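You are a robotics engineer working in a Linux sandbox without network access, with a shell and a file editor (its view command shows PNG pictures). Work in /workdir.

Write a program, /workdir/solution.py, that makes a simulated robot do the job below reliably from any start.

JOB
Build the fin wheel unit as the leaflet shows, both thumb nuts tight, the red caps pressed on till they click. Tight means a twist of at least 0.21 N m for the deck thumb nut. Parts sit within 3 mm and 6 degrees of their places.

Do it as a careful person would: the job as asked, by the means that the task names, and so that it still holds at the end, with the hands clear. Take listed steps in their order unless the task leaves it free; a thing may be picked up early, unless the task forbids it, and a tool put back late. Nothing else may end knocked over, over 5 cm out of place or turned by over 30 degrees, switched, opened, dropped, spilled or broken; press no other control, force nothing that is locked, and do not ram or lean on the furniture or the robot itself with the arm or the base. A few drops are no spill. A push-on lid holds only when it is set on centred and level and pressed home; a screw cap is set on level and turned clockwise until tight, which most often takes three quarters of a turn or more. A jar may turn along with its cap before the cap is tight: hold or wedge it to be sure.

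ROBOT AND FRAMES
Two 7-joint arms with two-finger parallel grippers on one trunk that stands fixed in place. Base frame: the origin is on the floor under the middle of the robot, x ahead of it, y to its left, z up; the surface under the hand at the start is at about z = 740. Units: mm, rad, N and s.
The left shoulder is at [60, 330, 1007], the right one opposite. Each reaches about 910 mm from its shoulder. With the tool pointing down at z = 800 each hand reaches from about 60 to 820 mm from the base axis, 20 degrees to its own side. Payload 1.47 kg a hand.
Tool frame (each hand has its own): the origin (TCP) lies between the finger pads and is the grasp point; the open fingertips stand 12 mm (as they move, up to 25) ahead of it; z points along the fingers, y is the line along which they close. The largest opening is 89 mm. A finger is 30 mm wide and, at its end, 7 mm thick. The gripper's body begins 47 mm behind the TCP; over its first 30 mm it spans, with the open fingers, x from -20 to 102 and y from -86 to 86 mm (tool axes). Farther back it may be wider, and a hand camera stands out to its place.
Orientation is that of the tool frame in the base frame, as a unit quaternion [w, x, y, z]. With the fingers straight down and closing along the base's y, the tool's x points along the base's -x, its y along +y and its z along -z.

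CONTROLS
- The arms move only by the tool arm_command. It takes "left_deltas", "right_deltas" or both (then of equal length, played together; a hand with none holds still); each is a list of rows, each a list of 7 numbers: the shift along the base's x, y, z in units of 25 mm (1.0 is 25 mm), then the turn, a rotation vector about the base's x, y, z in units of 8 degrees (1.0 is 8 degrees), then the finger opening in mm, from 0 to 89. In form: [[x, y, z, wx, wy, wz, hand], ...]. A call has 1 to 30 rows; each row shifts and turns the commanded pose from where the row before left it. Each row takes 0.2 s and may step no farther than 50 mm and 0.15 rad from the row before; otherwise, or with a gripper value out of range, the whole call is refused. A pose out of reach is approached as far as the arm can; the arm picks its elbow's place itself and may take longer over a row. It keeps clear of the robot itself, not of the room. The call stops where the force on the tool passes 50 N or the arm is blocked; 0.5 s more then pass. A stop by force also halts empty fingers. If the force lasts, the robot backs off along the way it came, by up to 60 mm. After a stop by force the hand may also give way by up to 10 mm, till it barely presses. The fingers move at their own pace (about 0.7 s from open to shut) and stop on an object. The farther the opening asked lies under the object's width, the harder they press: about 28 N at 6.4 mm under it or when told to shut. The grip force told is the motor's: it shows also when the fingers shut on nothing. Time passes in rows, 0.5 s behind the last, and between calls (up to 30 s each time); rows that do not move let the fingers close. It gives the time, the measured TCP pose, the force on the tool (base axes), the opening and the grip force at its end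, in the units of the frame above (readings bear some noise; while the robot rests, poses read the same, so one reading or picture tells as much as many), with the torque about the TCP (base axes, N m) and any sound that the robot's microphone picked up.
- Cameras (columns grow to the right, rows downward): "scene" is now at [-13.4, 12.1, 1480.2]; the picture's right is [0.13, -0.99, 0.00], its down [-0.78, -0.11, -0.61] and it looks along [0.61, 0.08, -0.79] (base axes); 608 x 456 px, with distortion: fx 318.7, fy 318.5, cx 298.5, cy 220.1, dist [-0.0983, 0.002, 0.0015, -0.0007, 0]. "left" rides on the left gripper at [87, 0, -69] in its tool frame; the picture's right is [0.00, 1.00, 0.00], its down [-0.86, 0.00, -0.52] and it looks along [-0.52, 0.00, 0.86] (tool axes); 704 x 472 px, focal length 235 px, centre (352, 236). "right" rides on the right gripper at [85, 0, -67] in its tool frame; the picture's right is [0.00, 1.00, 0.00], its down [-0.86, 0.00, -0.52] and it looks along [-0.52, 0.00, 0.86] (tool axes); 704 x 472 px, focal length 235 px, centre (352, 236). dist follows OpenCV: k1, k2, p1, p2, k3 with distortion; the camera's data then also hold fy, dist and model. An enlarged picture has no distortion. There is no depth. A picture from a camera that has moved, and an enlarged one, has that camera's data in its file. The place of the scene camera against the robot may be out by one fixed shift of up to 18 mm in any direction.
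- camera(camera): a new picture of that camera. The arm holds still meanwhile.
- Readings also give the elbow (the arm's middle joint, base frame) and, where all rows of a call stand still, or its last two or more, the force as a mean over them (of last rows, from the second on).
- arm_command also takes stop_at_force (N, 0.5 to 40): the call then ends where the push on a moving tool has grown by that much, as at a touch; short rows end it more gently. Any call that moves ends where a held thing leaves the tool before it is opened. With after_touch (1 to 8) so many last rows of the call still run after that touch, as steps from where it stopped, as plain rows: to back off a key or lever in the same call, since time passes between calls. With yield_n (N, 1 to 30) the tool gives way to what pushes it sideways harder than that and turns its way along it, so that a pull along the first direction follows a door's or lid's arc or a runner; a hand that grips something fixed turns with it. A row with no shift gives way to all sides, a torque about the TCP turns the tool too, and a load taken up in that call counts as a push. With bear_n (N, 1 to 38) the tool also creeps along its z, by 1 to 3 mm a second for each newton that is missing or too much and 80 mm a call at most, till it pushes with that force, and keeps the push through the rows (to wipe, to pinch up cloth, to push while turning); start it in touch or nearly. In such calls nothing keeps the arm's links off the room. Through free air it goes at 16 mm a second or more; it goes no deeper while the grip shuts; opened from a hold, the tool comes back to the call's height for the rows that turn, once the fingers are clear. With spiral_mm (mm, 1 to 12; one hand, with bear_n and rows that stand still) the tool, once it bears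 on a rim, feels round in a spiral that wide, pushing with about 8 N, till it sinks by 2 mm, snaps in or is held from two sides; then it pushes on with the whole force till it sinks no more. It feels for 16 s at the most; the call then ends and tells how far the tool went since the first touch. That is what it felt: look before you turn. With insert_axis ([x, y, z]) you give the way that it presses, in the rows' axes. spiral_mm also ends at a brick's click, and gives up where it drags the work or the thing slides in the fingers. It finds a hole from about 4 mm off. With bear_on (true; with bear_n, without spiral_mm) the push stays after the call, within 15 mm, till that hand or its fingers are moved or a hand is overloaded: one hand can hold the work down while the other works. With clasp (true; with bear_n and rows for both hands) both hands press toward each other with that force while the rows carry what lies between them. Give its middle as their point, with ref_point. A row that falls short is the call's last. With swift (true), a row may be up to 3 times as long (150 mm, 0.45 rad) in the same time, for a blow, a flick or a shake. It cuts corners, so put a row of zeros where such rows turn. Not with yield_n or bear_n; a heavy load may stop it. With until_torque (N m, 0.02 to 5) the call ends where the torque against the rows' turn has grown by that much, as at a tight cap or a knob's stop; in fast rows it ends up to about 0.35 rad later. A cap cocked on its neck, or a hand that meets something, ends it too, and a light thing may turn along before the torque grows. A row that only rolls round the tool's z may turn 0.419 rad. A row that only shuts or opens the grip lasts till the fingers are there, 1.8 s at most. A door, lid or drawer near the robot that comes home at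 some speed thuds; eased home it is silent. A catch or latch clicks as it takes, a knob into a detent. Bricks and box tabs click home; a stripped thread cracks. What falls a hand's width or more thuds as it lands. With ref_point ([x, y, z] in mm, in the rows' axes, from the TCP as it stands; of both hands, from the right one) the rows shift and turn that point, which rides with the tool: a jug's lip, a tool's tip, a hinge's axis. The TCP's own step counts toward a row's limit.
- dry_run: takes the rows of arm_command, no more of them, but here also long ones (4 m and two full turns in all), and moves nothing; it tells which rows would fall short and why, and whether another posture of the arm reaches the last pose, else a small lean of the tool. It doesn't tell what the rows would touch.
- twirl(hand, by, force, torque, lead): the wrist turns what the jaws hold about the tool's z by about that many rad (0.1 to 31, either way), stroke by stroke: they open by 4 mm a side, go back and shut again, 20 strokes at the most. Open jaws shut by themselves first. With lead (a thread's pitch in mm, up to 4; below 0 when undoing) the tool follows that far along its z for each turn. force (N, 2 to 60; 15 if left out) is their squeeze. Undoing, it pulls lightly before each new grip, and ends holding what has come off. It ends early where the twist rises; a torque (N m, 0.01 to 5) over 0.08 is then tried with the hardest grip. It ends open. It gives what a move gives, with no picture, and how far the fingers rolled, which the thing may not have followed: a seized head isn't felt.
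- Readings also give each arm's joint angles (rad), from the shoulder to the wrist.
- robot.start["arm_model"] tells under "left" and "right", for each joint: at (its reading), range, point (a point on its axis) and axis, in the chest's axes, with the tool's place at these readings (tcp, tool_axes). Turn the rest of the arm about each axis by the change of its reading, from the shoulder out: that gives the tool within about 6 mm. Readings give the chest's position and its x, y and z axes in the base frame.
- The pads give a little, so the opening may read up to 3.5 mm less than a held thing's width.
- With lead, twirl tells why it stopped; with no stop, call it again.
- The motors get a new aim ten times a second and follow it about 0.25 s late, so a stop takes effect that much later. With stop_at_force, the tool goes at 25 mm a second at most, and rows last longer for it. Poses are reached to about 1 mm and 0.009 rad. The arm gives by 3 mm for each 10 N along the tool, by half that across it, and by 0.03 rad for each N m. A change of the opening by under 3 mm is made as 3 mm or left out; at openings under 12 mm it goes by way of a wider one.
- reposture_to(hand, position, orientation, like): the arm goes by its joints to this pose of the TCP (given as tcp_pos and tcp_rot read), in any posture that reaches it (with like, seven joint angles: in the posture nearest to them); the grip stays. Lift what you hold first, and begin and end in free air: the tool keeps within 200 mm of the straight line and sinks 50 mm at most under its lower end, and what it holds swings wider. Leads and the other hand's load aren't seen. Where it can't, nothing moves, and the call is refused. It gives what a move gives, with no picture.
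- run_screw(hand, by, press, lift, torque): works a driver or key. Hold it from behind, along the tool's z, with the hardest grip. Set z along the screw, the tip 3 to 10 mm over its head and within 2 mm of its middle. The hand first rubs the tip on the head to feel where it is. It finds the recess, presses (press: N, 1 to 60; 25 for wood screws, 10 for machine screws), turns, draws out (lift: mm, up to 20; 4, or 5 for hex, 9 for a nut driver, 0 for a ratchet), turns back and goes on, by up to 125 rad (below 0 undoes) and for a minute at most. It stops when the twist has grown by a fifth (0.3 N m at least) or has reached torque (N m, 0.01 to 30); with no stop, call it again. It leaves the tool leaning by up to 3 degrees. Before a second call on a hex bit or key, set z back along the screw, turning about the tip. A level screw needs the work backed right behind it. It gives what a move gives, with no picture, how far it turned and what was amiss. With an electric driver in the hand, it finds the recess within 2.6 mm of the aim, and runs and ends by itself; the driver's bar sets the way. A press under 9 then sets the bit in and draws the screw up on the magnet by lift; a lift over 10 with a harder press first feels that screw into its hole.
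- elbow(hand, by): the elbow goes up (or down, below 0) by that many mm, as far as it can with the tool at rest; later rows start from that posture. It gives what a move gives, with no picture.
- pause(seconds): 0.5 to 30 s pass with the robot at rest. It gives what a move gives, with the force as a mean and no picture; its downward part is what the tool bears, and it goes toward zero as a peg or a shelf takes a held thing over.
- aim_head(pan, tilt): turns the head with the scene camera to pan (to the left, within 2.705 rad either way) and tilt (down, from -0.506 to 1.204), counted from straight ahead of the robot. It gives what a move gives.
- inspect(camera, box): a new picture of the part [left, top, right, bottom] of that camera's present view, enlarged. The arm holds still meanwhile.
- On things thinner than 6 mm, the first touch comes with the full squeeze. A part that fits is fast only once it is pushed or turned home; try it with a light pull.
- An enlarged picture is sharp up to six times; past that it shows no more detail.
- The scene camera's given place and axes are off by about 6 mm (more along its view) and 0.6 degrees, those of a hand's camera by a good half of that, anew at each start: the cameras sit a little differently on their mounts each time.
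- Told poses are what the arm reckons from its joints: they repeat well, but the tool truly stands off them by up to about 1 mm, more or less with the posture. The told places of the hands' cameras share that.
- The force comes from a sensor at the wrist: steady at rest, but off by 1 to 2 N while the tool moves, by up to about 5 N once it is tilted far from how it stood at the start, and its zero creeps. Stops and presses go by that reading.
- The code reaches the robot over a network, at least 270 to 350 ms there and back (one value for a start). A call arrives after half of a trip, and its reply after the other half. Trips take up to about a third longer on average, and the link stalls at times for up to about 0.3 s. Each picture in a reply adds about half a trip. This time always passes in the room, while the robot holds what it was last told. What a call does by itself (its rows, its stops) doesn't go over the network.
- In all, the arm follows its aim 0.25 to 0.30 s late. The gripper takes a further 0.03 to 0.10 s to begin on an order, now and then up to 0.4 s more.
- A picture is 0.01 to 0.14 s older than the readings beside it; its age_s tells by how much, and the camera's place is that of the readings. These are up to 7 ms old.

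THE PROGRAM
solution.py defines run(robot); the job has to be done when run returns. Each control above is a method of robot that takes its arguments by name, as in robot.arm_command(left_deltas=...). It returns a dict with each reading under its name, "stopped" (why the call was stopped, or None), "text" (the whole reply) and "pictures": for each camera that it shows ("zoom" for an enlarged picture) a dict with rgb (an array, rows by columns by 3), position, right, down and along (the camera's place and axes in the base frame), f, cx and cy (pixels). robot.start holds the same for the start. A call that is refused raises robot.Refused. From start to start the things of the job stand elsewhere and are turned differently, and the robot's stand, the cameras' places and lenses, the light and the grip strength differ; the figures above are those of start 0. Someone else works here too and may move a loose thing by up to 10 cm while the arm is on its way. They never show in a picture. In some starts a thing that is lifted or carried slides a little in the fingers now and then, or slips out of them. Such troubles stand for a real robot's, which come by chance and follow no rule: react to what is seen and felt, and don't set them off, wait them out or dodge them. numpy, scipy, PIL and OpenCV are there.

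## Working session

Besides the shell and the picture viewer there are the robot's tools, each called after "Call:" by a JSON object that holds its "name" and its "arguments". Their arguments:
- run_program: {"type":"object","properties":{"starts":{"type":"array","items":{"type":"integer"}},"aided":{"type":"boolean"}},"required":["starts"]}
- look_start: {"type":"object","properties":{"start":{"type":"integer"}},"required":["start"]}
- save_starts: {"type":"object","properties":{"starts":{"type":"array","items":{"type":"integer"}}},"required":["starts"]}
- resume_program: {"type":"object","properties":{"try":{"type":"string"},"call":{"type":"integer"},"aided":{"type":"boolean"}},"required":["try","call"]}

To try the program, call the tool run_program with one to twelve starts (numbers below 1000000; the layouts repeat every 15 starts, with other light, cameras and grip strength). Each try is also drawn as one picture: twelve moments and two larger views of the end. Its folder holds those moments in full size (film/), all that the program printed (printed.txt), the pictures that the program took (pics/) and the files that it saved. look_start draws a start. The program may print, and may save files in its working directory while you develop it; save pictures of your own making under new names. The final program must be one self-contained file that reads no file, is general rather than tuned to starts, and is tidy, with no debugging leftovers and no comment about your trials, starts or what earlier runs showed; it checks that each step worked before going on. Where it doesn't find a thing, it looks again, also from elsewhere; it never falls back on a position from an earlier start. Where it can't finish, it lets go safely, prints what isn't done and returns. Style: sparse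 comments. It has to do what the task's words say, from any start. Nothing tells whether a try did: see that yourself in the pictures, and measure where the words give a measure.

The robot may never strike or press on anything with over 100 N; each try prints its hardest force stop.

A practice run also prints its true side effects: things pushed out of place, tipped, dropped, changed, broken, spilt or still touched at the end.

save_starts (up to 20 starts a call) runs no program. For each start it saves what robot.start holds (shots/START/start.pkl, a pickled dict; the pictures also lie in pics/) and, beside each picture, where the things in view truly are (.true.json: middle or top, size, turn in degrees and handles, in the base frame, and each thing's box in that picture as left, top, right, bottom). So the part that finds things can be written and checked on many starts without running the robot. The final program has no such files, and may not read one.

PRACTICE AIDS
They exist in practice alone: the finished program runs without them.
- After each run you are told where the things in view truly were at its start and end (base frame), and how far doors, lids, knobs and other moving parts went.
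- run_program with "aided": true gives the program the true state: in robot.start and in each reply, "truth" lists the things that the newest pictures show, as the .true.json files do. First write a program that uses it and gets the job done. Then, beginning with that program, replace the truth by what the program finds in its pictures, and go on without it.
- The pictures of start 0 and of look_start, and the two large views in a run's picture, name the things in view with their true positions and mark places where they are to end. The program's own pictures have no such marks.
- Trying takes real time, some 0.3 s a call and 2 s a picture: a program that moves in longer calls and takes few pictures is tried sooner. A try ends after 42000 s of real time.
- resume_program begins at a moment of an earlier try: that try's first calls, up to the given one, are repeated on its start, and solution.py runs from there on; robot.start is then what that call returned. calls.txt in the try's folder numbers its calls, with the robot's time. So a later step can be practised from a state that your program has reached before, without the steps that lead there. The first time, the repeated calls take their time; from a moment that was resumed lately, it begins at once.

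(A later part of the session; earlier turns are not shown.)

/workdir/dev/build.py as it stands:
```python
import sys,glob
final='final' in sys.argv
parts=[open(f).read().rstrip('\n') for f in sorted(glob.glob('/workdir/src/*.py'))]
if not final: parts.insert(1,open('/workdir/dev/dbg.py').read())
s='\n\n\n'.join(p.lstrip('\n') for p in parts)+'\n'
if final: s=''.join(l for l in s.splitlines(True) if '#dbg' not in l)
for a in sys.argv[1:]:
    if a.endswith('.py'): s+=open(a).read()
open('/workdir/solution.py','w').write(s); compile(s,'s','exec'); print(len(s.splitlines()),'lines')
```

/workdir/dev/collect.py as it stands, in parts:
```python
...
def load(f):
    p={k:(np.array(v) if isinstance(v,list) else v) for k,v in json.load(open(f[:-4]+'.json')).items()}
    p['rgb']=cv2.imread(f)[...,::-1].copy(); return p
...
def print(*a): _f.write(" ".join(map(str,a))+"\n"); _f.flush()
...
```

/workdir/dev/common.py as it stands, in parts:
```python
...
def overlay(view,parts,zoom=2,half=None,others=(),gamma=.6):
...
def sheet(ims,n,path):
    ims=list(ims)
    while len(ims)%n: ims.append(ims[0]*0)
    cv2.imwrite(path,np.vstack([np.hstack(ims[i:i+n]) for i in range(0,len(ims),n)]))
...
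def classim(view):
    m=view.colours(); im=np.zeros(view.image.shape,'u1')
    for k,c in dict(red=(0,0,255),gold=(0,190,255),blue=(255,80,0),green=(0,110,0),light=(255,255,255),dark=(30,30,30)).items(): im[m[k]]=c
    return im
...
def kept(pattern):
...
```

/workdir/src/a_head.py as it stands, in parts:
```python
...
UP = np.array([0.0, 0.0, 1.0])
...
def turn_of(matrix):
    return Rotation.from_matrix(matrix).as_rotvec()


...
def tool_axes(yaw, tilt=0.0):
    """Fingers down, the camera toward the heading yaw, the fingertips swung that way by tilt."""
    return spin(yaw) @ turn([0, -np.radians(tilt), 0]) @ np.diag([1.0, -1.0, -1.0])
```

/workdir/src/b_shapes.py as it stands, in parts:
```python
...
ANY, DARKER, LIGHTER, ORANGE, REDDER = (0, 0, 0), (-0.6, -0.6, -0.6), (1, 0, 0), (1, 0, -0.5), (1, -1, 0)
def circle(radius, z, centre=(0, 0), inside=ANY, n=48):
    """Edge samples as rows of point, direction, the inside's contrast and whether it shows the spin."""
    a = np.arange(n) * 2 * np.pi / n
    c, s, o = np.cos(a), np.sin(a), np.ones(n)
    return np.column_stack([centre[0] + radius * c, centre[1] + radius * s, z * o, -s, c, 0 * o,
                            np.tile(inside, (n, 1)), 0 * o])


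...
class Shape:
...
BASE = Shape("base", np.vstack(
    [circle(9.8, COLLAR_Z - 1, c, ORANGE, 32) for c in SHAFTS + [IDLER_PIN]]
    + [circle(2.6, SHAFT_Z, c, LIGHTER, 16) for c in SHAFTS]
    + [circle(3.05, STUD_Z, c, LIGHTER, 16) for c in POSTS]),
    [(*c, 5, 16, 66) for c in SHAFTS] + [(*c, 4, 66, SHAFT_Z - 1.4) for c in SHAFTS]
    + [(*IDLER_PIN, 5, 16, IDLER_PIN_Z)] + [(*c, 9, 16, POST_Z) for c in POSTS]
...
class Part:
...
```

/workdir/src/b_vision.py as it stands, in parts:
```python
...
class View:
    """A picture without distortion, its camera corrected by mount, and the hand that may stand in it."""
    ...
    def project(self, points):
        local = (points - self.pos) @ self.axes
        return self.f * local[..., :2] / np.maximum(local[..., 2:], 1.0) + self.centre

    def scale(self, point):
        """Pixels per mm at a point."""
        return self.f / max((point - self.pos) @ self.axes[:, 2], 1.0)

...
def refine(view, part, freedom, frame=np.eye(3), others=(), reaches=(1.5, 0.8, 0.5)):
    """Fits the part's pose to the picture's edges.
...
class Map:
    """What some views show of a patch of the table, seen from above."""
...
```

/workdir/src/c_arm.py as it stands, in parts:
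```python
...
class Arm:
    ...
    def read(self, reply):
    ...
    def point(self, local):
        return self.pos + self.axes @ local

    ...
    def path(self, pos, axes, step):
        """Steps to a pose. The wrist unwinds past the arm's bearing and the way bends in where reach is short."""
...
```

```bash
cd /workdir && cat > dev/t13.py <<'E'
exec(open('/workdir/dev/common.py').read())
ims=[]
for d in kept('017*'):
    if d['name']!='wheel cap': continue
    ims.append((d['tag'],d['run'],d))
import collections
print(collections.Counter((t,r) for t,r,_ in ims))
sel=[x for x in ims if x[0]=='sight'][::7][:4]+[x for x in ims if x[0]=='held'][::5][:4]+[x for x in ims if x[0]=='placed'][::5][:4]
out=[]
for t,r,d in sel:
    c=[t for t in d['truth'] if t['name']=='wheel cap']
    tt=min(c,key=lambda t:np.linalg.norm(d['part'].point(UP*7)-t['centre']))
    print(t,r,round(d['fit'],2),np.array(tt['centre'])-d['part'].point(UP*7),tt['size'] if 'size' in tt else tt.keys(), round(d['view'].scale(d['part'].pos),1))
    out.append(overlay(d['view'],[d['part']],zoom=2,half=26))
sheet(out,4,'/workdir/dev/o.png')
E
python3 dev/t13.py
```

```text
Counter({('sight', '017_start12'): 13, ('sight', '017_start13'): 10, ('sight', '017_start10'): 8, ('sight', '017_start7'): 8, ('sight', '017_start9'): 8, ('held', '017_start10'): 4, ('placed', '017_start10'): 4, ('held', '017_start13'): 4, ('placed', '017_start13'): 4, ('held', '017_start7'): 4, ('placed', '017_start7'): 4, ('held', '017_start9'): 4, ('placed', '017_start9'): 4, ('held', '017_start12'): 3, ('placed', '017_start12'): 3})
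sight 017_start10 0.68 [0.17 0.06 0.  ] [26.0, 26.0, 14.0] 2.9
sight 017_start10 0.66 [-0.62 -0.35  0.  ] [26.0, 26.0, 14.0] 2.8
sight 017_start12 0.67 [ 0.   -0.43  0.  ] [26.0, 26.0, 14.0] 2.8
sight 017_start13 0.68 [1.09 0.08 0.  ] [26.0, 26.0, 14.0] 2.9
held 017_start10 0.41 [0.21 0.22 1.11] [26.0, 26.0, 14.0] 3.0
held 017_start12 0.16 [-0.33  0.1   0.13] [26.0, 26.0, 14.0] 2.9
held 017_start13 0.32 [0.12 1.54 1.26] [26.0, 26.0, 14.0] 2.9
held 017_start9 0.32 [-0.62 -0.34  1.03] [26.0, 26.0, 14.0] 2.9
placed 017_start10 0.72 [1.3  0.78 1.81] [26.0, 26.0, 14.0] 2.8
placed 017_start12 0.8 [ 0.12 -0.31  1.46] [26.0, 26.0, 14.0] 2.8
placed 017_start13 0.72 [0.8  0.83 2.27] [26.0, 26.0, 14.0] 2.8
placed 017_start9 0.72 [ 0.16 -0.57  1.59] [26.0, 26.0, 14.0] 2.8
```

View /workdir/dev/o.png

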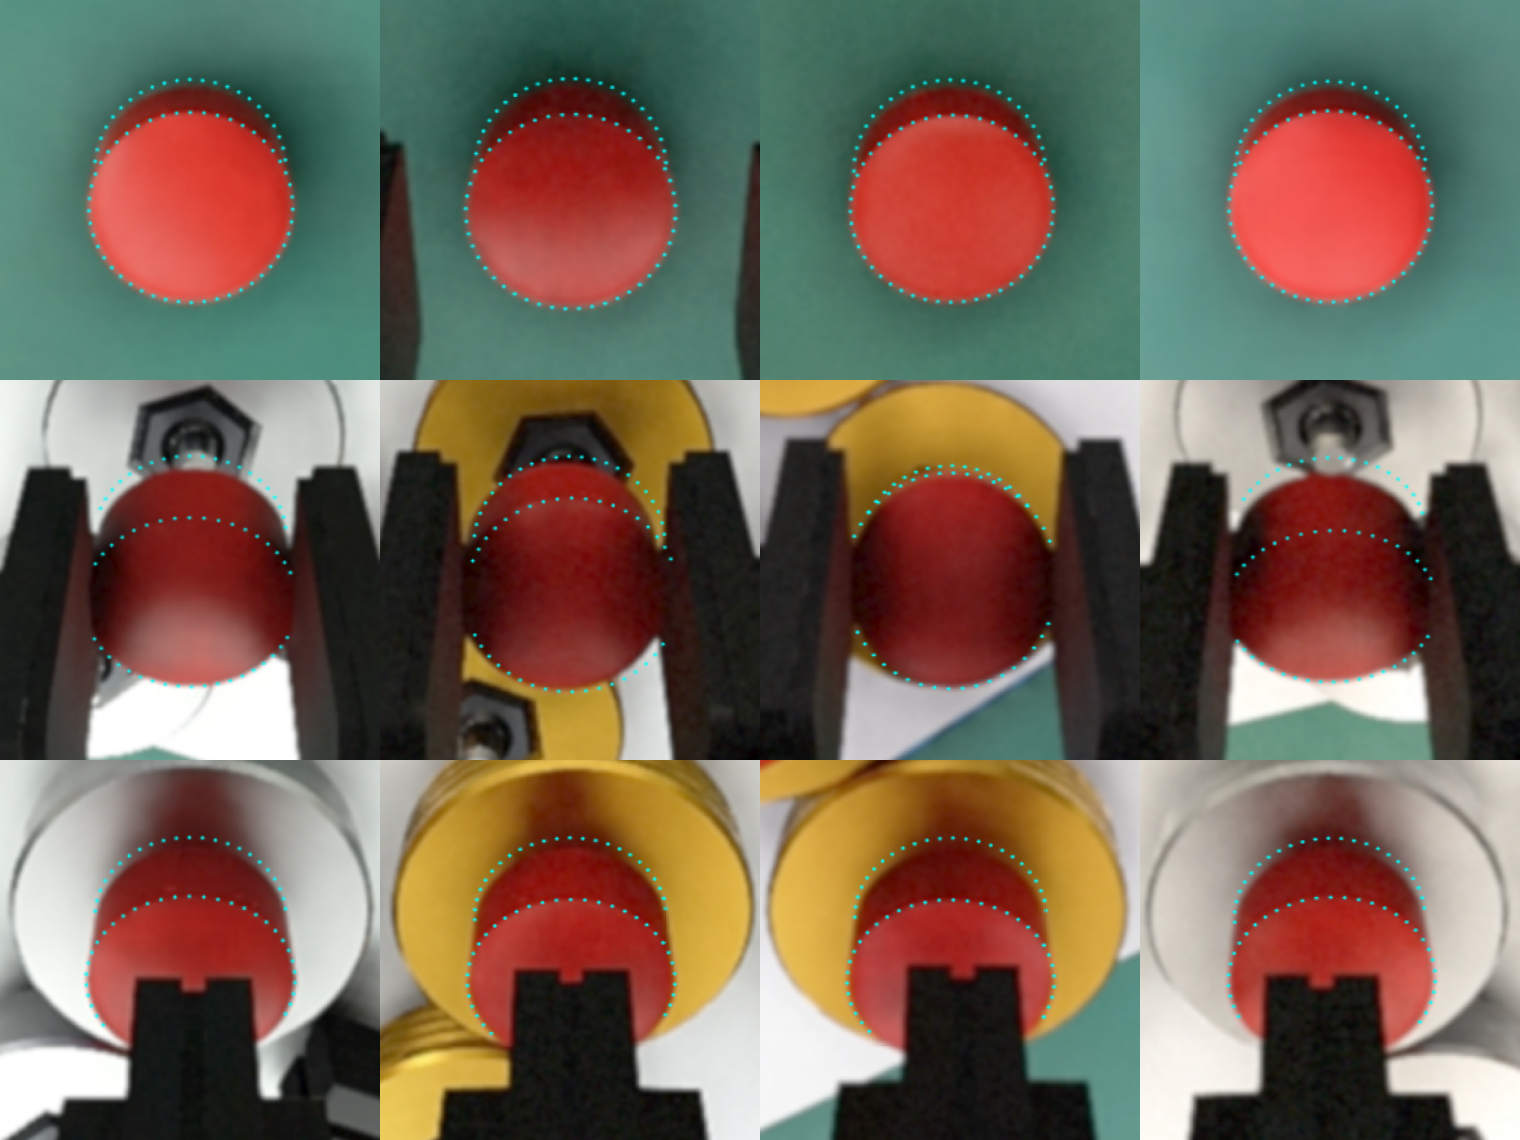

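```bash
cd /workdir && cat > dev/t14.py <<'E'
exec(open('/workdir/dev/common.py').read())
D=[d for d in kept('017*') if d['name']=='wheel cap' and (d['tag']!='sight' or d['fit']>0.3) and d['truth']]
def tr(d):
    c=[t for t in d['truth'] if t['name']=='wheel cap']
    return min(c,key=lambda t:np.linalg.norm(d['part'].point(UP*7)-t['centre']))
def ev(rt,zt,rb,zb,tags):
    sh=Shape('c',np.vstack([circle(rt,zt,inside=REDDER),circle(rb,zb,inside=REDDER)]),[(0,0,min(rb,rt),zb,zt)])
    out={}
    for d in D:
        if d['tag'] not in tags: continue
        t=tr(d); p=Part(sh,np.array([*d['pos'][:2],t['centre'][2]-7]),d['axes'])
        f=refine(d['view'],p,(2,2,0.01,0,0,0),reaches=(1.5,.8,.5))
        out.setdefault(d['tag'],[]).append([f.fit,*(np.array(t['centre'][:2])-f.pos[:2])])
    return out
for a in [(13,14,13,0),(13,13,13,2),(13,13,12,0),(12.9,13,11.5,0),(12.9,13.3,12,0),(12.8,13.3,12.8,2),(12.8,13,12.8,3),(12.8,13.5,12.5,2),(12.8,12.5,12,1),(12.7,13.5,11.5,0),(12.7,14,11.5,0),(12.7,14,12.7,3)]:
    o=ev(*a,('sight','held','placed'))
    print(a,' '.join('%s %.2f/%.2f'%(k,np.mean(np.array(v)[:,0]),np.min(np.array(v)[:,0])) for k,v in o.items()))
E
python3 dev/t14.py
```

```text
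(13, 14, 13, 0) sight 0.67/0.34 held 0.28/0.17 placed 0.27/0.00
(13, 13, 13, 2) sight 0.94/0.83 held 0.51/0.30 placed 0.47/0.00
(13, 13, 12, 0) sight 0.72/0.65 held 0.47/0.19 placed 0.46/0.00
(12.9, 13, 11.5, 0) sight 0.61/0.36 held 0.46/0.20 placed 0.40/0.00
(12.9, 13.3, 12, 0) sight 0.69/0.42 held 0.46/0.26 placed 0.49/0.00
(12.8, 13.3, 12.8, 2) sight 0.72/0.47 held 0.55/0.32 placed 0.55/0.00
(12.8, 13, 12.8, 3) sight 0.52/0.31 held 0.44/0.22 placed 0.47/0.00
(12.8, 13.5, 12.5, 2) sight 0.62/0.44 held 0.55/0.31 placed 0.57/0.00
(12.8, 12.5, 12, 1) sight 0.34/0.24 held 0.33/0.18 placed 0.33/0.00
(12.7, 13.5, 11.5, 0) sight 0.38/0.15 held 0.44/0.20 placed 0.46/0.00
(12.7, 14, 11.5, 0) sight 0.47/0.22 held 0.42/0.16 placed 0.45/0.00
(12.7, 14, 12.7, 3) sight 0.65/0.40 held 0.55/0.36 placed 0.55/0.00
```

```bash
cd /workdir && cat > dev/t14.py <<'E'
exec(open('/workdir/dev/common.py').read())
D=[d for d in kept('017*') if d['name']=='wheel cap' and (d['tag']!='sight' or d['fit']>0.3) and d['truth']]
def tr(d):
    c=[t for t in d['truth'] if t['name']=='wheel cap']
    return min(c,key=lambda t:np.linalg.norm(d['part'].point(UP*7)-t['centre']))
print(tr(D[0]))
def ev(rt,zt,rb,zb,tags):
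    sh=Shape('c',np.vstack([circle(rt,zt,inside=REDDER),circle(rb,zb,inside=REDDER)]),[(0,0,min(rb,rt),zb,zt)])
    out={}
    for d in D:
        if d['tag'] not in tags: continue
        t=tr(d); p=Part(sh,np.array([*d['pos'][:2],t['centre'][2]-7]),d['axes'])
        if d['tag']=='placed': p.pos[:2]=np.array(t['centre'][:2])
        f=refine(d['view'],p,(2,2,0.01 if d['tag']=='sight' else 2,0,0,0),reaches=(2,1.5,.8,.5))
        out.setdefault(d['tag'],[]).append([f.fit,*(np.array(t['centre'])-f.point(UP*7))])
    return out
for a in [(13,13,13,2),(13,13,13,1.5),(13,13,13,1),(13,13,12.7,1),(13,12.8,13,1.5),(13,13.2,13,1.5),(13,13.5,13,1.5),(12.9,13.3,12.9,1.5),(13,13,12.5,0.5),(13,12.5,13,1.5)]:
    o=ev(*a,('sight','held','placed'))
    print(a,' | '.join('%s %.2f/%.2f %s'%(k,np.mean(np.array(v)[:,0]),np.min(np.array(v)[:,0]),np.mean(v,0)[1:]) for k,v in o.items()))
E
python3 dev/t14.py
```

```text
{'name': 'wheel cap', 'centre': [488.0, 256.0, 747.0], 'size': [26.0, 26.0, 14.0], 'yaw': -43.0, 'tilt': 0, 'foot_top_z': [740.0, 754.0]}
(13, 13, 13, 2) sight 0.94/0.82 [-0.12  0.06 -0.  ] | held 0.58/0.39 [-0.03  0.18  0.73] | placed 0.54/0.00 [0.48 0.18 0.9 ]
(13, 13, 13, 1.5) sight 0.94/0.82 [-0.07  0.07  0.  ] | held 0.57/0.34 [0.32 0.11 1.14] | placed 0.56/0.00 [0.59 0.18 1.01]
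(13, 13, 13, 1) sight 0.91/0.78 [-0.03  0.08  0.  ] | held 0.54/0.36 [0.72 0.04 1.6 ] | placed 0.51/0.00 [0.7  0.18 1.11]
(13, 13, 12.7, 1) sight 0.94/0.84 [-0.12  0.06 -0.  ] | held 0.59/0.42 [0.28 0.11 1.  ] | placed 0.57/0.00 [0.47 0.19 0.83]
(13, 12.8, 13, 1.5) sight 0.95/0.82 [-0.01  0.07 -0.  ] | held 0.58/0.35 [0.18 0.14 0.78] | placed 0.56/0.00 [0.54 0.17 0.83]
(13, 13.2, 13, 1.5) sight 0.94/0.80 [-0.13  0.06  0.  ] | held 0.56/0.37 [0.49 0.08 1.52] | placed 0.54/0.00 [0.63 0.18 1.18]
(13, 13.5, 13, 1.5) sight 0.86/0.54 [-0.24  0.05  0.  ] | held 0.53/0.34 [0.7  0.05 2.06] | placed 0.50/0.00 [0.68 0.18 1.43]
(12.9, 13.3, 12.9, 1.5) sight 0.91/0.71 [-0.19  0.05 -0.  ] | held 0.55/0.34 [0.24 0.15 1.14] | placed 0.52/0.00 [0.3  0.23 0.79]
(13, 13, 12.5, 0.5) sight 0.87/0.71 [-0.12  0.06 -0.  ] | held 0.58/0.41 [0.34 0.1  0.98] | placed 0.54/0.00 [0.46 0.2  0.82]
(13, 12.5, 13, 1.5) sight 0.92/0.78 [ 0.08  0.08 -0.  ] | held 0.59/0.39 [0.01 0.16 0.29] | placed 0.54/0.00 [0.5  0.18 0.58]
```

```bash
cd /workdir && grep -n -A14 "STEP 5" runs/017_start11/dbg.txt | cut -c1-200; head -3 runs/017_start11/dbg.txt | cut -c1-200; grep -n "" runs/017_start11/calls.txt | sed -n '95,135p' | cut -c1-150; python3 - <<'E'
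import pickle
s=pickle.load(open('/workdir/shots/0/start.pkl','rb'))
for side in ('left','right'):
    m=s['arm_model'][side]; print(side,{k:(v if k!='x' else 0) for k,v in m.items()})
E
```

```text
60:STEP 5 deck plate left 0 12 -102 -3.7 None
61-  sight deck plate [593.49 244.27 740.  ] 11.9 0.87 | true [ 0.51 -0.27  0.  ] dyaw 0.1 tilt 0 z [740.0, 762.0]
62-  shut 18.0 [-0.89 -0.67  0.5 ] [ 0.2 -0.4 -0.2]
63-  OFF [-25.02   0.73  -0.1 ] [ 0.06 -0.15  0.16]
64-  held [ 1.11 -0.26  0.29] [-0.    0.14  0.21] 0.61 18.0 | true [-1.11  0.12 -1.19] dyaw -0.3 tilt 0 z [831.0, 854.0]
65-  held [ 2.06 -0.58  0.89] [-0.14  0.18 -0.18] 0.7 18.0 | true [-0.81  1.08 -1.79] dyaw 0.1 tilt 0 z [831.0, 854.0]
66-  pic 6
67-  OFF [-24.19  -0.15  12.7 ] [ 0.2  -0.15  0.37]
68-  push 0 31.1 [-24.29  -0.45] [-0.1 -0.1  1.3]
69-  push 1 31.1 [-24.39  -0.15] [0.3 0.1 6.9]
70-  push 2 31.1 [-23.79  -0.05] [-1.7  2.1 11.2]
71-  push 3 30.6 [-24.19  -0.25] [ 0.1  1.  10.9]
72-  push 4 29.6 [-24.79  -0.65] [ 0.9  0.4 11.2]
73-  push 5 29.4 [-22.69  -0.85] [ 3.2 -1.8 12.6]
74-  push 6 29.4 [-22.69  -0.95] [ 0.7  0.1 12.6]
cal left [1.36 3.1  8.85 0.   0.01 0.  ] [675.33   1.27 739.03] -0.07 4
cal right [-0.16 -0.16 -7.37 -0.   -0.   -0.  ] [674.39   0.35 739.99] -0.02 4
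survey dri:542,-118 dri:667,-274 dri:627,-366 dri:429,-75 thu:451,-215 whe:546,391 pul:540,-211 sea:534,-2 thu:515,-290 whe:783,133 pul:772,-131 sea:477,432 whe:776,298 idl:759,-371 whe:876,407 dec:59
95:95 186.5 s inspect
96:96 188.3 s arm_command
97:97 190.6 s arm_command
98:98 191.6 s arm_command
99:99 192.0 s inspect
100:100 193.4 s arm_command
101:101 196.4 s arm_command
102:102 196.7 s inspect
103:103 197.9 s arm_command
104:104 201.6 s arm_command
105:105 203.1 s arm_command
106:106 205.4 s arm_command
107:107 206.6 s arm_command
108:108 209.4 s arm_command
109:109 209.8 s inspect
110:110 211.5 s arm_command
111:111 218.3 s arm_command
112:112 219.4 s arm_command
113:113 220.6 s arm_command
114:114 221.8 s arm_command
115:115 223.6 s arm_command
116:116 223.9 s inspect
117:117 226.8 s arm_command
118:118 227.1 s inspect
119:119 228.5 s arm_command
120:120 231.4 s arm_command
121:121 231.7 s inspect
122:122 233.0 s arm_command
123:123 236.6 s arm_command
124:124 238.1 s arm_command
125:125 240.3 s arm_command
126:126 242.5 s arm_command
127:127 242.8 s inspect
128:128 244.5 s arm_command
129:129 251.3 s arm_command
130:130 252.4 s arm_command
131:131 253.4 s arm_command
132:132 255.1 s arm_command
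133:133 256.7 s arm_command
134:134 257.1 s inspect
135:135 261.8 s arm_command
left {'at': [1.44182, -0.7395, -0.80948, 2.13838, -0.51068, 1.56521, -2.3555], 'range': [[-3.05433, 3.05433], [-2.02458, 2.05949], [-3.05433, 3.05433], [-0.05236, 3.15905], [-3.05433, 3.05433], [-1.65806, 3.10669], [-3.05433, 3.05433]], 'point': [[60.0, 330.0, 0.0], [60.0, 330.0, 0.0], [34.6, 525.8, 216.5], [75.7, 504.2, 240.9], [344.9, 288.5, 306.8], [344.9, 288.5, 306.8], [398.8, 234.8, 209.8]], 'axis': [[0.0, 0.0, -1.0], [0.9917, 0.1286, 0.0], [0.0867, -0.6684, -0.7388], [0.6154, 0.6191, -0.4879], [-0.7072, 0.707, 0.005], [0.707, 0.7072, 0.0011], [-0.0012, -0.0004, 1.0]], 'slides': [False, False, False, False, False, False, False], 'tcp': [399.0, 234.9, 60.0], 'tool_axes': [[-1.0, -0.0008, -0.0012], [-0.0008, 1.0, 0.0004], [0.0012, 0.0004, -1.0]]}
right {'at': [0.44593, -0.06859, 0.09233, 1.91916, 0.00628, 1.29015, -2.6049], 'range': [[-3.05433, 3.05433], [-2.02458, 2.05949], [-3.05433, 3.05433], [-0.05236, 3.15905], [-3.05433, 3.05433], [-1.65806, 3.10669], [-3.05433, 3.05433]], 'point': [[60.0, -330.0, 0.0], [60.0, -330.0, 0.0], [41.9, -338.7, 292.3], [86.9, -311.8, 295.9], [388.0, -132.2, 275.7], [388.0, -132.2, 275.7], [453.4, -93.4, 178.7]], 'axis': [[0.0, 0.0, 1.0], [-0.4312, 0.9022, 0.0], [-0.0618, -0.0295, 0.9977], [-0.5125, 0.8587, -0.0063], [0.8261, 0.491, -0.2765], [-0.511, 0.8596, -0.0003], [0.0007, 0.0, -1.0]], 'slides': [False, False, False, False, False, False, False], 'tcp': [453.5, -93.4, 28.9], 'tool_axes': [[-1.0, 0.0003, -0.0007], [0.0003, 1.0, 0.0], [0.0007, 0.0, -1.0]]}
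```

```bash
cd /workdir && cat > dev/x_dry.py <<'E'


def run(robot):
    s = robot.start
    print(s['text'])
    side = 'left'
    def rows(pos0, ax0, poses):
        out = []
        for p, a in poses:
            out.append([*map(float, (p - pos0) / 25), *map(float, np.degrees(turn_of(a @ ax0.T)) / 8), 0.0]); pos0, ax0 = p, a
        return out
    w, x, y, z = s[side + "_tcp_rot"]; ax = Rotation.from_quat([x, y, z, w]).as_matrix(); pos = np.array(s[side + '_tcp_pos'])
    for yaw in (-90, -60, 0, 90):
        r = robot.dry_run(left_deltas=rows(pos, ax, [(np.array([640, 0, 865.]), tool_axes(yaw / 2)), (np.array([650, 0, 865.]), tool_axes(yaw)), (np.array([675, 0, 865.]), tool_axes(yaw)), (np.array([675, 0, 815.]), tool_axes(yaw))]))
        print(yaw, {k: v for k, v in r.items() if k != 'pictures'})
E
python3 dev/build.py dev/x_dry.py; sed -n '136,150p' runs/017_start11/calls.txt
```

```text
1210 lines
136 265.3 s arm_command
137 265.6 s inspect
138 267.0 s arm_command
139 270.5 s arm_command
140 270.8 s inspect
141 272.1 s arm_command
142 274.5 s arm_command
143 275.7 s arm_command
144 278.0 s arm_command
145 281.5 s arm_command
146 282.6 s arm_command
147 282.9 s inspect
148 284.1 s arm_command
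149 287.3 s arm_command
150 289.8 s arm_command
```

Call:
{"name": "resume_program", "arguments": {"try": "runs/017_start11", "call": 126}}

```text
start 11: the program ran to its end; ended at 244 s after 4 calls; force stops 0; side effects: fin gear is still touched; picture: runs/018_start11/film.png
truly, at the start (base frame, mm): drive gear middle [547.0, -119.0, 763.0], turned 10.0 degrees; pulling wheel middle [542.0, -211.0, 747.0], turned 19.0 degrees; drive gear middle [429.0, -75.0, 763.0], turned 95.0 degrees; sealing wheel middle [482.0, 433.0, 747.0], turned 16.0 degrees; drive gear middle [673.0, -276.0, 763.0], turned 6.0 degrees; pulling wheel middle [774.0, -132.0, 747.0], turned 144.0 degrees; drive gear middle [631.0, -368.0, 763.0], turned -61.0 degrees; sealing wheel middle [537.0, -2.0, 747.0], turned -86.0 degrees; idler gear middle [761.0, -372.0, 751.0], turned 97.0 degrees; deck plate middle [594.0, 244.0, 751.0], turned 12.0 degrees; wheel cap middle [787.0, 132.0, 747.0], turned -157.0 degrees; wheel cap middle [550.0, 390.0, 747.0], turned 180.0 degrees; wheel cap middle [881.0, 406.0, 747.0], turned -28.0 degrees; wheel cap middle [781.0, 297.0, 747.0], turned -55.0 degrees; deck thumb nut middle [517.0, -290.0, 755.0], turned -50.0 degrees; deck thumb nut middle [454.0, -215.0, 755.0], turned -63.0 degrees
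truly, at the end (base frame, mm): drive gear middle [700.0, 45.0, 783.0], turned 37.0 degrees; pulling wheel middle [542.0, -211.0, 747.0], turned 19.0 degrees; drive gear middle [648.0, -44.0, 855.0], turned 59.0 degrees; sealing wheel middle [482.0, 433.0, 747.0], turned 16.0 degrees; drive gear middle [650.0, 45.0, 783.0], turned 10.0 degrees; pulling wheel middle [774.0, -132.0, 747.0], turned 144.0 degrees; drive gear middle [700.0, -45.0, 783.0], turned -33.0 degrees; sealing wheel middle [537.0, -2.0, 747.0], turned -86.0 degrees; idler gear middle [700.0, 0.0, 771.0], turned 143.0 degrees; deck plate middle [594.0, 244.0, 751.0], turned 12.0 degrees; wheel cap middle [787.0, 132.0, 747.0], turned -157.0 degrees; wheel cap middle [550.0, 390.0, 747.0], turned 180.0 degrees; wheel cap middle [881.0, 406.0, 747.0], turned -28.0 degrees; wheel cap middle [781.0, 297.0, 747.0], turned -55.0 degrees; deck thumb nut middle [517.0, -290.0, 755.0], turned -50.0 degrees; deck thumb nut middle [454.0, -215.0, 755.0], turned -63.0 degrees
e: [0.4, -0.1, -1.6]
right_ft_torque: [0.01, 0.05, 0.0]
right_gripper_width: 21.6
right_gripper_force: 28.2
right_joint angles: [0.403, 0.737, 0.073, 1.264, -0.051, 1.145, 0.482]
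right_elbow: [275.1, -233.8, 1189.0]
right joints allow a turn about the tool's z of: [2.793, -3.84]
chest position: [0.0, -0.0, 1006.8]
chest axes: [[1.0, 0.0, 0.0], [0.0, 1.0, 0.0], [0.0, 0.0, 1.0]]
head pan, tilt: [0.0, 0.848]
-90 {'stopped': None, 'text': 'left hand would fall short: row 1, 2, 3, 4 (row 1: the arm would meet the other arm; short by 35.0 mm and 0.087 rad; no clear posture reaches the last pose from here; it does with the tool turned by [-0.262, 0.0, 0.0] rad about the base axes)', 'left hand would fall short': 'row 1, 2, 3, 4 (row 1: the arm would meet the other arm; short by 35.0 mm and 0.087 rad; no clear posture reaches the last pose from here; it does with the tool turned by [-0.262, 0.0, 0.0] rad about the base axes)'}
-60 {'stopped': None, 'text': 'left hand would fall short: row 1, 2, 3, 4 (row 1: the arm would meet the other arm; short by 35.0 mm and 0.07 rad; no clear posture reaches the last pose from here; it does with the tool turned by [-0.14, -0.506, 0.0] rad about the base axes)', 'left hand would fall short': 'row 1, 2, 3, 4 (row 1: the arm would meet the other arm; short by 35.0 mm and 0.07 rad; no clear posture reaches the last pose from here; it does with the tool turned by [-0.14, -0.506, 0.0] rad about the base axes)'}
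0 {'stopped': None, 'text': 'left hand would fall short: row 1, 2, 3, 4 (row 1: the arm would meet the other arm; short by 38.0 mm and 0.035 rad; no clear posture reaches the last pose from here; it does with the tool turned by [-0.262, 0.0, 0.0] rad about the base axes)', 'left hand would fall short': 'row 1, 2, 3, 4 (row 1: the arm would meet the other arm; short by 38.0 mm and 0.035 rad; no clear posture reaches the last pose from here; it does with the tool turned by [-0.262, 0.0, 0.0] rad about the base axes)'}
90 {'stopped': None, 'text': 'left hand would fall short: row 1, 2, 3, 4 (row 1: the arm would meet the other arm; short by 34.0 mm and 0.0 rad; no clear posture reaches the last pose from here; it does with the tool turned by [-0.262, 0.0, 0.0] rad about the base axes)', 'left hand would fall short': 'row 1, 2, 3, 4 (row 1: the arm would meet the other arm; short by 34.0 mm and 0.0 rad; no clear posture reaches the last pose from here; it does with the tool turned by [-0.262, 0.0, 0.0] rad about the base axes)'}
```

Call:
{"name": "resume_program", "arguments": {"try": "runs/017_start11", "call": 146}}

```text
start 11: the program ran to its end; ended at 284 s after 4 calls; force stops 0; side effects: fin deck is still touched; picture: runs/019_start11/film.png
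truly, at the start (base frame, mm): drive gear middle [547.0, -119.0, 763.0], turned 10.0 degrees; pulling wheel middle [542.0, -211.0, 747.0], turned 19.0 degrees; drive gear middle [429.0, -75.0, 763.0], turned 95.0 degrees; sealing wheel middle [482.0, 433.0, 747.0], turned 16.0 degrees; drive gear middle [673.0, -276.0, 763.0], turned 6.0 degrees; pulling wheel middle [774.0, -132.0, 747.0], turned 144.0 degrees; drive gear middle [631.0, -368.0, 763.0], turned -61.0 degrees; sealing wheel middle [537.0, -2.0, 747.0], turned -86.0 degrees; idler gear middle [761.0, -372.0, 751.0], turned 97.0 degrees; deck plate middle [594.0, 244.0, 751.0], turned 12.0 degrees; wheel cap middle [787.0, 132.0, 747.0], turned -157.0 degrees; wheel cap middle [550.0, 390.0, 747.0], turned 180.0 degrees; wheel cap middle [881.0, 406.0, 747.0], turned -28.0 degrees; wheel cap middle [781.0, 297.0, 747.0], turned -55.0 degrees; deck thumb nut middle [517.0, -290.0, 755.0], turned -50.0 degrees; deck thumb nut middle [454.0, -215.0, 755.0], turned -63.0 degrees
truly, at the end (base frame, mm): pulling wheel middle [542.0, -211.0, 747.0], turned 19.0 degrees; drive gear middle [650.0, -45.0, 783.0], turned 59.0 degrees; sealing wheel middle [482.0, 433.0, 747.0], turned 16.0 degrees; drive gear middle [650.0, 45.0, 783.0], turned 10.0 degrees; pulling wheel middle [774.0, -132.0, 747.0], turned 144.0 degrees; sealing wheel middle [537.0, -2.0, 747.0], turned -86.0 degrees; deck plate middle [649.0, 1.0, 842.0], turned -90.0 degrees; wheel cap middle [550.0, 390.0, 747.0], turned 180.0 degrees; wheel cap middle [781.0, 297.0, 747.0], turned -55.0 degrees; deck thumb nut middle [517.0, -290.0, 755.0], turned -50.0 degrees; deck thumb nut middle [454.0, -215.0, 755.0], turned -63.0 degrees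; leaflet middle [957.0, -70.0, 873.0], turned -92.0 degrees
time: 282.6
left_tcp_pos: [650.4, 3.1, 864.0]
left_tcp_rot: [0.0, -0.707, 0.708, 0.001]
left_ft_force: [0.1, -0.3, -3.9]
left_ft_torque: [0.04, 0.02, 0.0]
left_gripper_width: 18.0
left_gripper_force: 27.7
left_joint angles: [3.065, -1.346, -1.623, 1.033, -1.351, 1.644, -0.614]
left_elbow: [349.1, 300.1, 1070.0]
left hand out of reach, approached as far as the arm can: row 1 (row 1: joint 1 at its end (1 is at the shoulder); short by 25.0 mm and 0.0 rad)
right_tcp_pos: [400.6, -610.0, 958.7]
right_tcp_rot: [0.003, 0.941, -0.34, 0.0]
right_ft_force: [0.3, 0.0, 0.4]
right_ft_torque: [-0.01, 0.04, 0.0]
right_gripper_width: 32.4
right_gripper_force: 0.1
right_joint angles: [-0.229, -0.096, -0.443, 2.162, -0.052, 1.065, 0.047]
right_elbow: [74.1, -355.8, 1303.0]
left joints allow a turn about the tool's z of: [2.443, -3.665]
chest position: [0.1, -0.0, 1006.8]
chest axes: [[1.0, 0.0, -0.0001], [0.0, 1.0, 0.0], [0.0001, 0.0, 1.0]]
head pan, tilt: [0.0, 0.848]
-90 {'stopped': None, 'text': 'left hand would fall short: row 3, 4 (row 3: joint 1 at its end (1 is at the shoulder); short by 24.0 mm and 0.035 rad; another posture of the arm reaches the last pose)', 'left hand would fall short': 'row 3, 4 (row 3: joint 1 at its end (1 is at the shoulder); short by 24.0 mm and 0.035 rad; another posture of the arm reaches the last pose)'}
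-60 {'stopped': None, 'text': 'left hand would fall short: row 3, 4 (row 3: joint 1 at its end (1 is at the shoulder); short by 24.0 mm and 0.0 rad; another posture of the arm reaches the last pose)', 'left hand would fall short': 'row 3, 4 (row 3: joint 1 at its end (1 is at the shoulder); short by 24.0 mm and 0.0 rad; another posture of the arm reaches the last pose)'}
0 {'stopped': None, 'text': 'left hand would fall short: row 3, 4 (row 3: joint 1 at its end (1 is at the shoulder); short by 26.0 mm and 0.0 rad; another posture of the arm reaches the last pose)', 'left hand would fall short': 'row 3, 4 (row 3: joint 1 at its end (1 is at the shoulder); short by 26.0 mm and 0.0 rad; another posture of the arm reaches the last pose)'}
90 {'stopped': None, 'text': 'left hand would fall short: row 2, 3, 4 (row 2: joint 1 at its end (1 is at the shoulder); short by 2.0 mm and 0.122 rad; another posture of the arm reaches the last pose)', 'left hand would fall short': 'row 2, 3, 4 (row 2: joint 1 at its end (1 is at the shoulder); short by 2.0 mm and 0.122 rad; another posture of the arm reaches the last pose)'}
```

```bash
cd /workdir && cut -c1-330 runs/019_start11/printed.txt | grep -v "^right" | sed "s/, 'left hand would.*//"
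```

```text
time: 282.6
left_tcp_pos: [650.4, 3.1, 864.0]
left_tcp_rot: [0.0, -0.707, 0.708, 0.001]
left_ft_force: [0.1, -0.3, -3.9]
left_ft_torque: [0.04, 0.02, 0.0]
left_gripper_width: 18.0
left_gripper_force: 27.7
left_joint angles: [3.065, -1.346, -1.623, 1.033, -1.351, 1.644, -0.614]
left_elbow: [349.1, 300.1, 1070.0]
left hand out of reach, approached as far as the arm can: row 1 (row 1: joint 1 at its end (1 is at the shoulder); short by 25.0 mm and 0.0 rad)
left joints allow a turn about the tool's z of: [2.443, -3.665]
chest position: [0.1, -0.0, 1006.8]
chest axes: [[1.0, 0.0, -0.0001], [0.0, 1.0, 0.0], [0.0001, 0.0, 1.0]]
head pan, tilt: [0.0, 0.848]
-90 {'stopped': None, 'text': 'left hand would fall short: row 3, 4 (row 3: joint 1 at its end (1 is at the shoulder); short by 24.0 mm and 0.035 rad; another posture of the arm reaches the last pose)'
-60 {'stopped': None, 'text': 'left hand would fall short: row 3, 4 (row 3: joint 1 at its end (1 is at the shoulder); short by 24.0 mm and 0.0 rad; another posture of the arm reaches the last pose)'
0 {'stopped': None, 'text': 'left hand would fall short: row 3, 4 (row 3: joint 1 at its end (1 is at the shoulder); short by 26.0 mm and 0.0 rad; another posture of the arm reaches the last pose)'
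90 {'stopped': None, 'text': 'left hand would fall short: row 2, 3, 4 (row 2: joint 1 at its end (1 is at the shoulder); short by 2.0 mm and 0.122 rad; another posture of the arm reaches the last pose)'
```

```bash
cd /workdir && ls runs/017_start14/pics | head -40 | tr '\n' ' '; cat runs/017_start14/dbg.txt; cat runs/017_start14/pics/$(ls runs/017_start14/pics | grep json | tail -1) | head -c 600
```

```text
000_left.json 000_left.png 000_right.json 000_right.png 000_scene.json 000_scene.png 011_scene.json 011_scene.png 012_zoom.json 012_zoom.png 013_zoom.json 013_zoom.png 014_zoom.json 014_zoom.png 017_zoom.json 017_zoom.png 019_zoom.json 019_zoom.png 022_zoom.json 022_zoom.png 024_zoom.json 024_zoom.png 029_zoom.json 029_zoom.png 031_zoom.json 031_zoom.png 034_zoom.json 034_zoom.png 036_zoom.json 036_zoom.png cal left [ 2.91 -0.72  4.83 -0.    0.    0.  ] [ 675.36 -100.33  739.9 ] -0.11 4
cal right [-3.61 -1.47 -1.72 -0.01 -0.01 -0.  ] [ 676.32 -100.37  739.89] 0.23 2
{"position": [654.3, -37.2, 964.9], "right": [0.9917, 0.0954, 0.086], "down": [0.0404, -0.8669, 0.497], "along": [0.122, -0.4894, -0.8636], "f": 435.4, "cx": 352.0, "cy": 323.9, "age_s": 0.112}
```

```bash
cd /workdir && cat >> dev/common.py <<'E'
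def loadpic(path):
    j=json.load(open(path[:-4]+'.json')); j={k:(np.array(v) if isinstance(v,list) else v) for k,v in j.items()}
    j['rgb']=cv2.imread(path)[...,::-1].copy(); return j
E
cat > dev/t15.py <<'E'
exec(open('/workdir/dev/common.py').read())
ims=[]
base=Part(BASE,np.array([675.4,-100.3,740]))
for n in (29,31,34,36):
    v=View(loadpic(f'/workdir/runs/017_start14/pics/{n:03d}_zoom.png'),np.zeros(6))
    g=Map([v], base.pos[:2] - (140, 200), base.pos[:2] + (140, 200)).base()
    if g:
        g1 = refine(v, g, (10, 10, 20, 0, 0, 5), reaches=(5, 4, 3)); g2 = refine(v, g1, (10, 10, 20, 1, 1, 5), reaches=(3, 2, 1, 0.6))
        print(g.pos,g.yaw,g.fit,g2.pos,g2.fit)
    else: print(None)
    r,gg,b=cv2.split(v.image+3); warm,cool=np.log(r/gg),np.log(b/gg)
    for nm,p in dict(blue=(675,-100+75,756),mat=(675-100,-100,740)).items():
        u=v.project(np.array(p,float)).astype(int).clip(0,v.size-1); print(nm,v.image[u[1],u[0]],warm[u[1],u[0]],cool[u[1],u[0]])
    ims+=[cv2.resize(overlay(v,[],1),(470,315)),cv2.resize(classim(v),(470,315))]
sheet(ims,4,'/workdir/dev/o.png')
E
python3 dev/t15.py
```

```text
None
blue [72.46 82.6  91.99] -0.12603766 0.104085594
mat [61.1  92.84 61.76] -0.40218583 -0.3920779
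None
blue [64.33 76.76 87.76] -0.16938178 0.12915574
mat [57.74 87.99 57.38] -0.4041473 -0.41002375
[ 675.4 -104.3  740. ] 0.0 0.83720315 [ 677.83 -105.02  738.51] 0.9513274336283186
blue [59.32 73.13 83.51] -0.20025364 0.12776685
mat [49.84 79.34 52.25] -0.44359848 -0.39897513
[ 681.4 -100.3  740. ] 2.0 0.84793365 [ 681.35 -100.78  739.15] 0.9760765550239234
blue [57.49 73.92 85.86] -0.24038893 0.1442192
mat [52.56 80.97 52.58] -0.4130555 -0.41261858
```

View /workdir/dev/o.png

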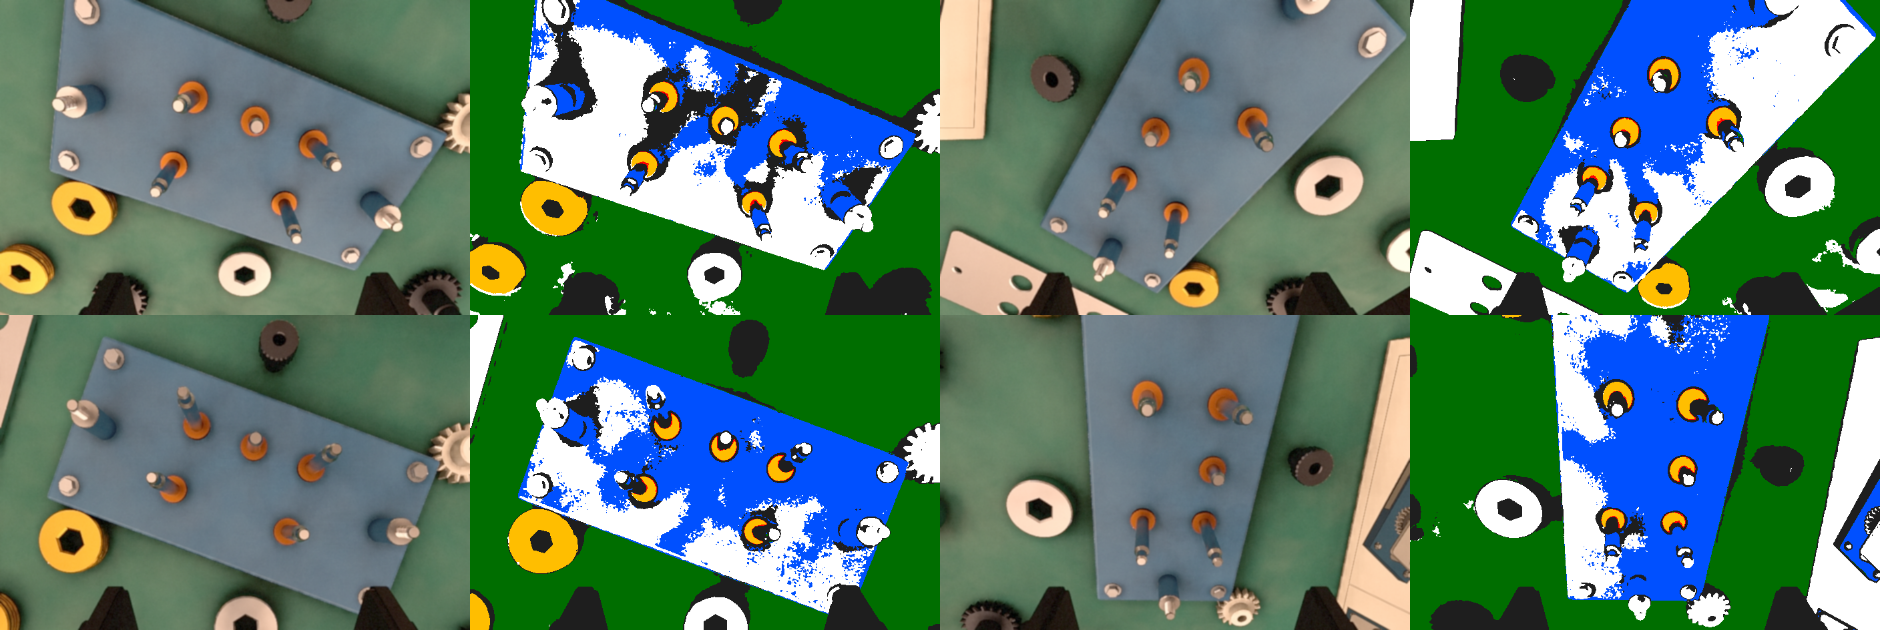

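Call:
{"name": "save_starts", "arguments": {"starts": [100,101,102,103,104,105,106,107,108,109,110,111,112,113,114,115,116,117,118,119]}}

```text
shots/100: start.pkl, pics/000_scene.true.json, pics/000_right.true.json, pics/000_left.true.json
shots/101: start.pkl, pics/000_scene.true.json, pics/000_right.true.json, pics/000_left.true.json
shots/102: start.pkl, pics/000_scene.true.json, pics/000_right.true.json, pics/000_left.true.json
shots/103: start.pkl, pics/000_scene.true.json, pics/000_right.true.json, pics/000_left.true.json
shots/104: start.pkl, pics/000_scene.true.json, pics/000_right.true.json, pics/000_left.true.json
shots/105: start.pkl, pics/000_scene.true.json, pics/000_right.true.json, pics/000_left.true.json
shots/106: start.pkl, pics/000_scene.true.json, pics/000_right.true.json, pics/000_left.true.json
shots/107: start.pkl, pics/000_scene.true.json, pics/000_right.true.json, pics/000_left.true.json
shots/108: start.pkl, pics/000_scene.true.json, pics/000_right.true.json, pics/000_left.true.json
shots/109: start.pkl, pics/000_scene.true.json, pics/000_right.true.json, pics/000_left.true.json
shots/110: start.pkl, pics/000_scene.true.json, pics/000_right.true.json, pics/000_left.true.json
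shots/111: start.pkl, pics/000_scene.true.json, pics/000_right.true.json, pics/000_left.true.json
shots/112: start.pkl, pics/000_scene.true.json, pics/000_right.true.json, pics/000_left.true.json
shots/113: start.pkl, pics/000_scene.true.json, pics/000_right.true.json, pics/000_left.true.json
shots/114: start.pkl, pics/000_scene.true.json, pics/000_right.true.json, pics/000_left.true.json
shots/115: start.pkl, pics/000_scene.true.json, pics/000_right.true.json, pics/000_left.true.json
shots/116: start.pkl, pics/000_scene.true.json, pics/000_right.true.json, pics/000_left.true.json
shots/117: start.pkl, pics/000_scene.true.json, pics/000_right.true.json, pics/000_left.true.json
shots/118: start.pkl, pics/000_scene.true.json, pics/000_right.true.json, pics/000_left.true.json
shots/119: start.pkl, pics/000_scene.true.json, pics/000_right.true.json, pics/000_left.true.json
```

Call:
{"name": "save_starts", "arguments": {"starts": [120,121,122,123,124,125,126,127,128,129,130,131,132,133,134,135,136,137,138,139]}}

```text
shots/120: start.pkl, pics/000_scene.true.json, pics/000_right.true.json, pics/000_left.true.json
shots/121: start.pkl, pics/000_scene.true.json, pics/000_right.true.json, pics/000_left.true.json
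shots/122: start.pkl, pics/000_scene.true.json, pics/000_right.true.json, pics/000_left.true.json
shots/123: start.pkl, pics/000_scene.true.json, pics/000_right.true.json, pics/000_left.true.json
shots/124: start.pkl, pics/000_scene.true.json, pics/000_right.true.json, pics/000_left.true.json
shots/125: start.pkl, pics/000_scene.true.json, pics/000_right.true.json, pics/000_left.true.json
shots/126: start.pkl, pics/000_scene.true.json, pics/000_right.true.json, pics/000_left.true.json
shots/127: start.pkl, pics/000_scene.true.json, pics/000_right.true.json, pics/000_left.true.json
shots/128: start.pkl, pics/000_scene.true.json, pics/000_right.true.json, pics/000_left.true.json
shots/129: start.pkl, pics/000_scene.true.json, pics/000_right.true.json, pics/000_left.true.json
shots/130: start.pkl, pics/000_scene.true.json, pics/000_right.true.json, pics/000_left.true.json
shots/131: start.pkl, pics/000_scene.true.json, pics/000_right.true.json, pics/000_left.true.json
shots/132: start.pkl, pics/000_scene.true.json, pics/000_right.true.json, pics/000_left.true.json
shots/133: start.pkl, pics/000_scene.true.json, pics/000_right.true.json, pics/000_left.true.json
shots/134: start.pkl, pics/000_scene.true.json, pics/000_right.true.json, pics/000_left.true.json
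shots/135: start.pkl, pics/000_scene.true.json, pics/000_right.true.json, pics/000_left.true.json
shots/136: start.pkl, pics/000_scene.true.json, pics/000_right.true.json, pics/000_left.true.json
shots/137: start.pkl, pics/000_scene.true.json, pics/000_right.true.json, pics/000_left.true.json
shots/138: start.pkl, pics/000_scene.true.json, pics/000_right.true.json, pics/000_left.true.json
shots/139: start.pkl, pics/000_scene.true.json, pics/000_right.true.json, pics/000_left.true.json
```

```bash
cd /workdir && ls shots | tr '\n' ' '; ls shots/100 shots/100/pics; python3 -c "
import json;j=json.load(open('shots/100/pics/000_scene.true.json'));print(str(j)[:900])"; cat dev/basepos.py | head -30
```

```text
0 1 10 100 101 102 103 104 105 106 107 108 109 11 110 111 112 113 114 115 116 117 118 119 12 120 121 122 123 124 125 126 127 128 129 13 130 131 132 133 134 135 136 137 138 139 14 2 3 4 5 6 7 8 9 shots/100:
pics
start.pkl

shots/100/pics:
000_left.json
000_left.png
000_left.true.json
000_right.json
000_right.png
000_right.true.json
000_scene.json
000_scene.png
000_scene.true.json
{'time_s': 0.0, 'things': [{'name': 'drive gear', 'centre': [687.0, -278.0, 763.0], 'size': [55.0, 55.0, 46.0], 'yaw': -170.0, 'tilt': 0, 'foot_top_z': [740.0, 786.0], 'box': [350, 187, 369, 206]}, {'name': 'pulling wheel', 'centre': [549.0, -97.0, 747.0], 'size': [49.0, 49.0, 14.0], 'yaw': -3.0, 'tilt': 0, 'foot_top_z': [740.0, 754.0], 'box': [294, 233, 312, 251]}, {'name': 'drive gear', 'centre': [632.0, -388.0, 763.0], 'size': [55.0, 55.0, 46.0], 'yaw': 160.0, 'tilt': 0, 'foot_top_z': [740.0, 786.0], 'box': [391, 197, 412, 218]}, {'name': 'sealing wheel', 'centre': [810.0, -50.0, 747.0], 'size': [49.0, 49.0, 14.0], 'yaw': 113.0, 'tilt': 0, 'foot_top_z': [740.0, 754.0], 'box': [270, 169, 286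, 183]}, {'name': 'drive gear', 'centre': [811.0, -210.0, 763.0], 'size': [55.0, 55.0, 46.0], 'yaw': 93.0, 'tilt': 0, 'foot_top_z': [740.0, 786.0], 'box': [320, 161, 338, 179]}, {'name': 'pulling wh
import pickle,cv2,numpy as np,json
def proj(p,X):
    d=np.asarray(X,float)-p['position']
    x=d@p['right']/(d@p['along']); y=d@p['down']/(d@p['along'])
    if 'dist' in p:
        k1,k2,p1,p2,k3=p['dist']; r2=x*x+y*y; s=1+k1*r2+k2*r2*r2+k3*r2**3
        x,y=x*s+2*p1*x*y+p2*(r2+2*x*x), y*s+p1*(r2+2*y*y)+2*p2*x*y
    return p['f']*x+p['cx'],p.get('fy',p['f'])*y+p['cy']
outs=[]
for i in range(15):
    d=pickle.load(open(f'shots/{i}/start.pkl','rb')); p=d['pictures']['scene']
    xs=np.arange(1150,350,-3.); ys=np.arange(750,-750,-3.)
    G=np.stack(list(np.meshgrid(xs,ys,indexing='ij'))+[np.full((len(xs),len(ys)),750.)],-1)
    u,v=proj(p,G); im=cv2.remap(p['rgb'],u.astype('f4'),v.astype('f4'),cv2.INTER_LINEAR)
    f=im.astype(float); m=((f[...,2]>1.15*f[...,1])&(f[...,2]>1.6*f[...,0])&(f[...,2]>35)).astype('u1'); m[:100]=0
    m=cv2.morphologyEx(m,cv2.MORPH_CLOSE,np.ones((5,5)))
    n,l,s,c=cv2.connectedComponentsWithStats(m); k=1+np.argmax(s[1:,4])
    r=cv2.minAreaRect(G[l==k][:,:2].astype('f4'))
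    print(i,np.round(r[0]),np.round(r[1]),round(r[2]))
    outs.append(im[...,::-1])
cv2.imwrite('pics/ortho.png',np.vstack([np.hstack(outs[i:i+3]) for i in range(0,15,3)]))
m=d['arm_model']['right']; P=np.array(m['point']); print(np.linalg.norm(np.diff(P,axis=0),axis=1))
```

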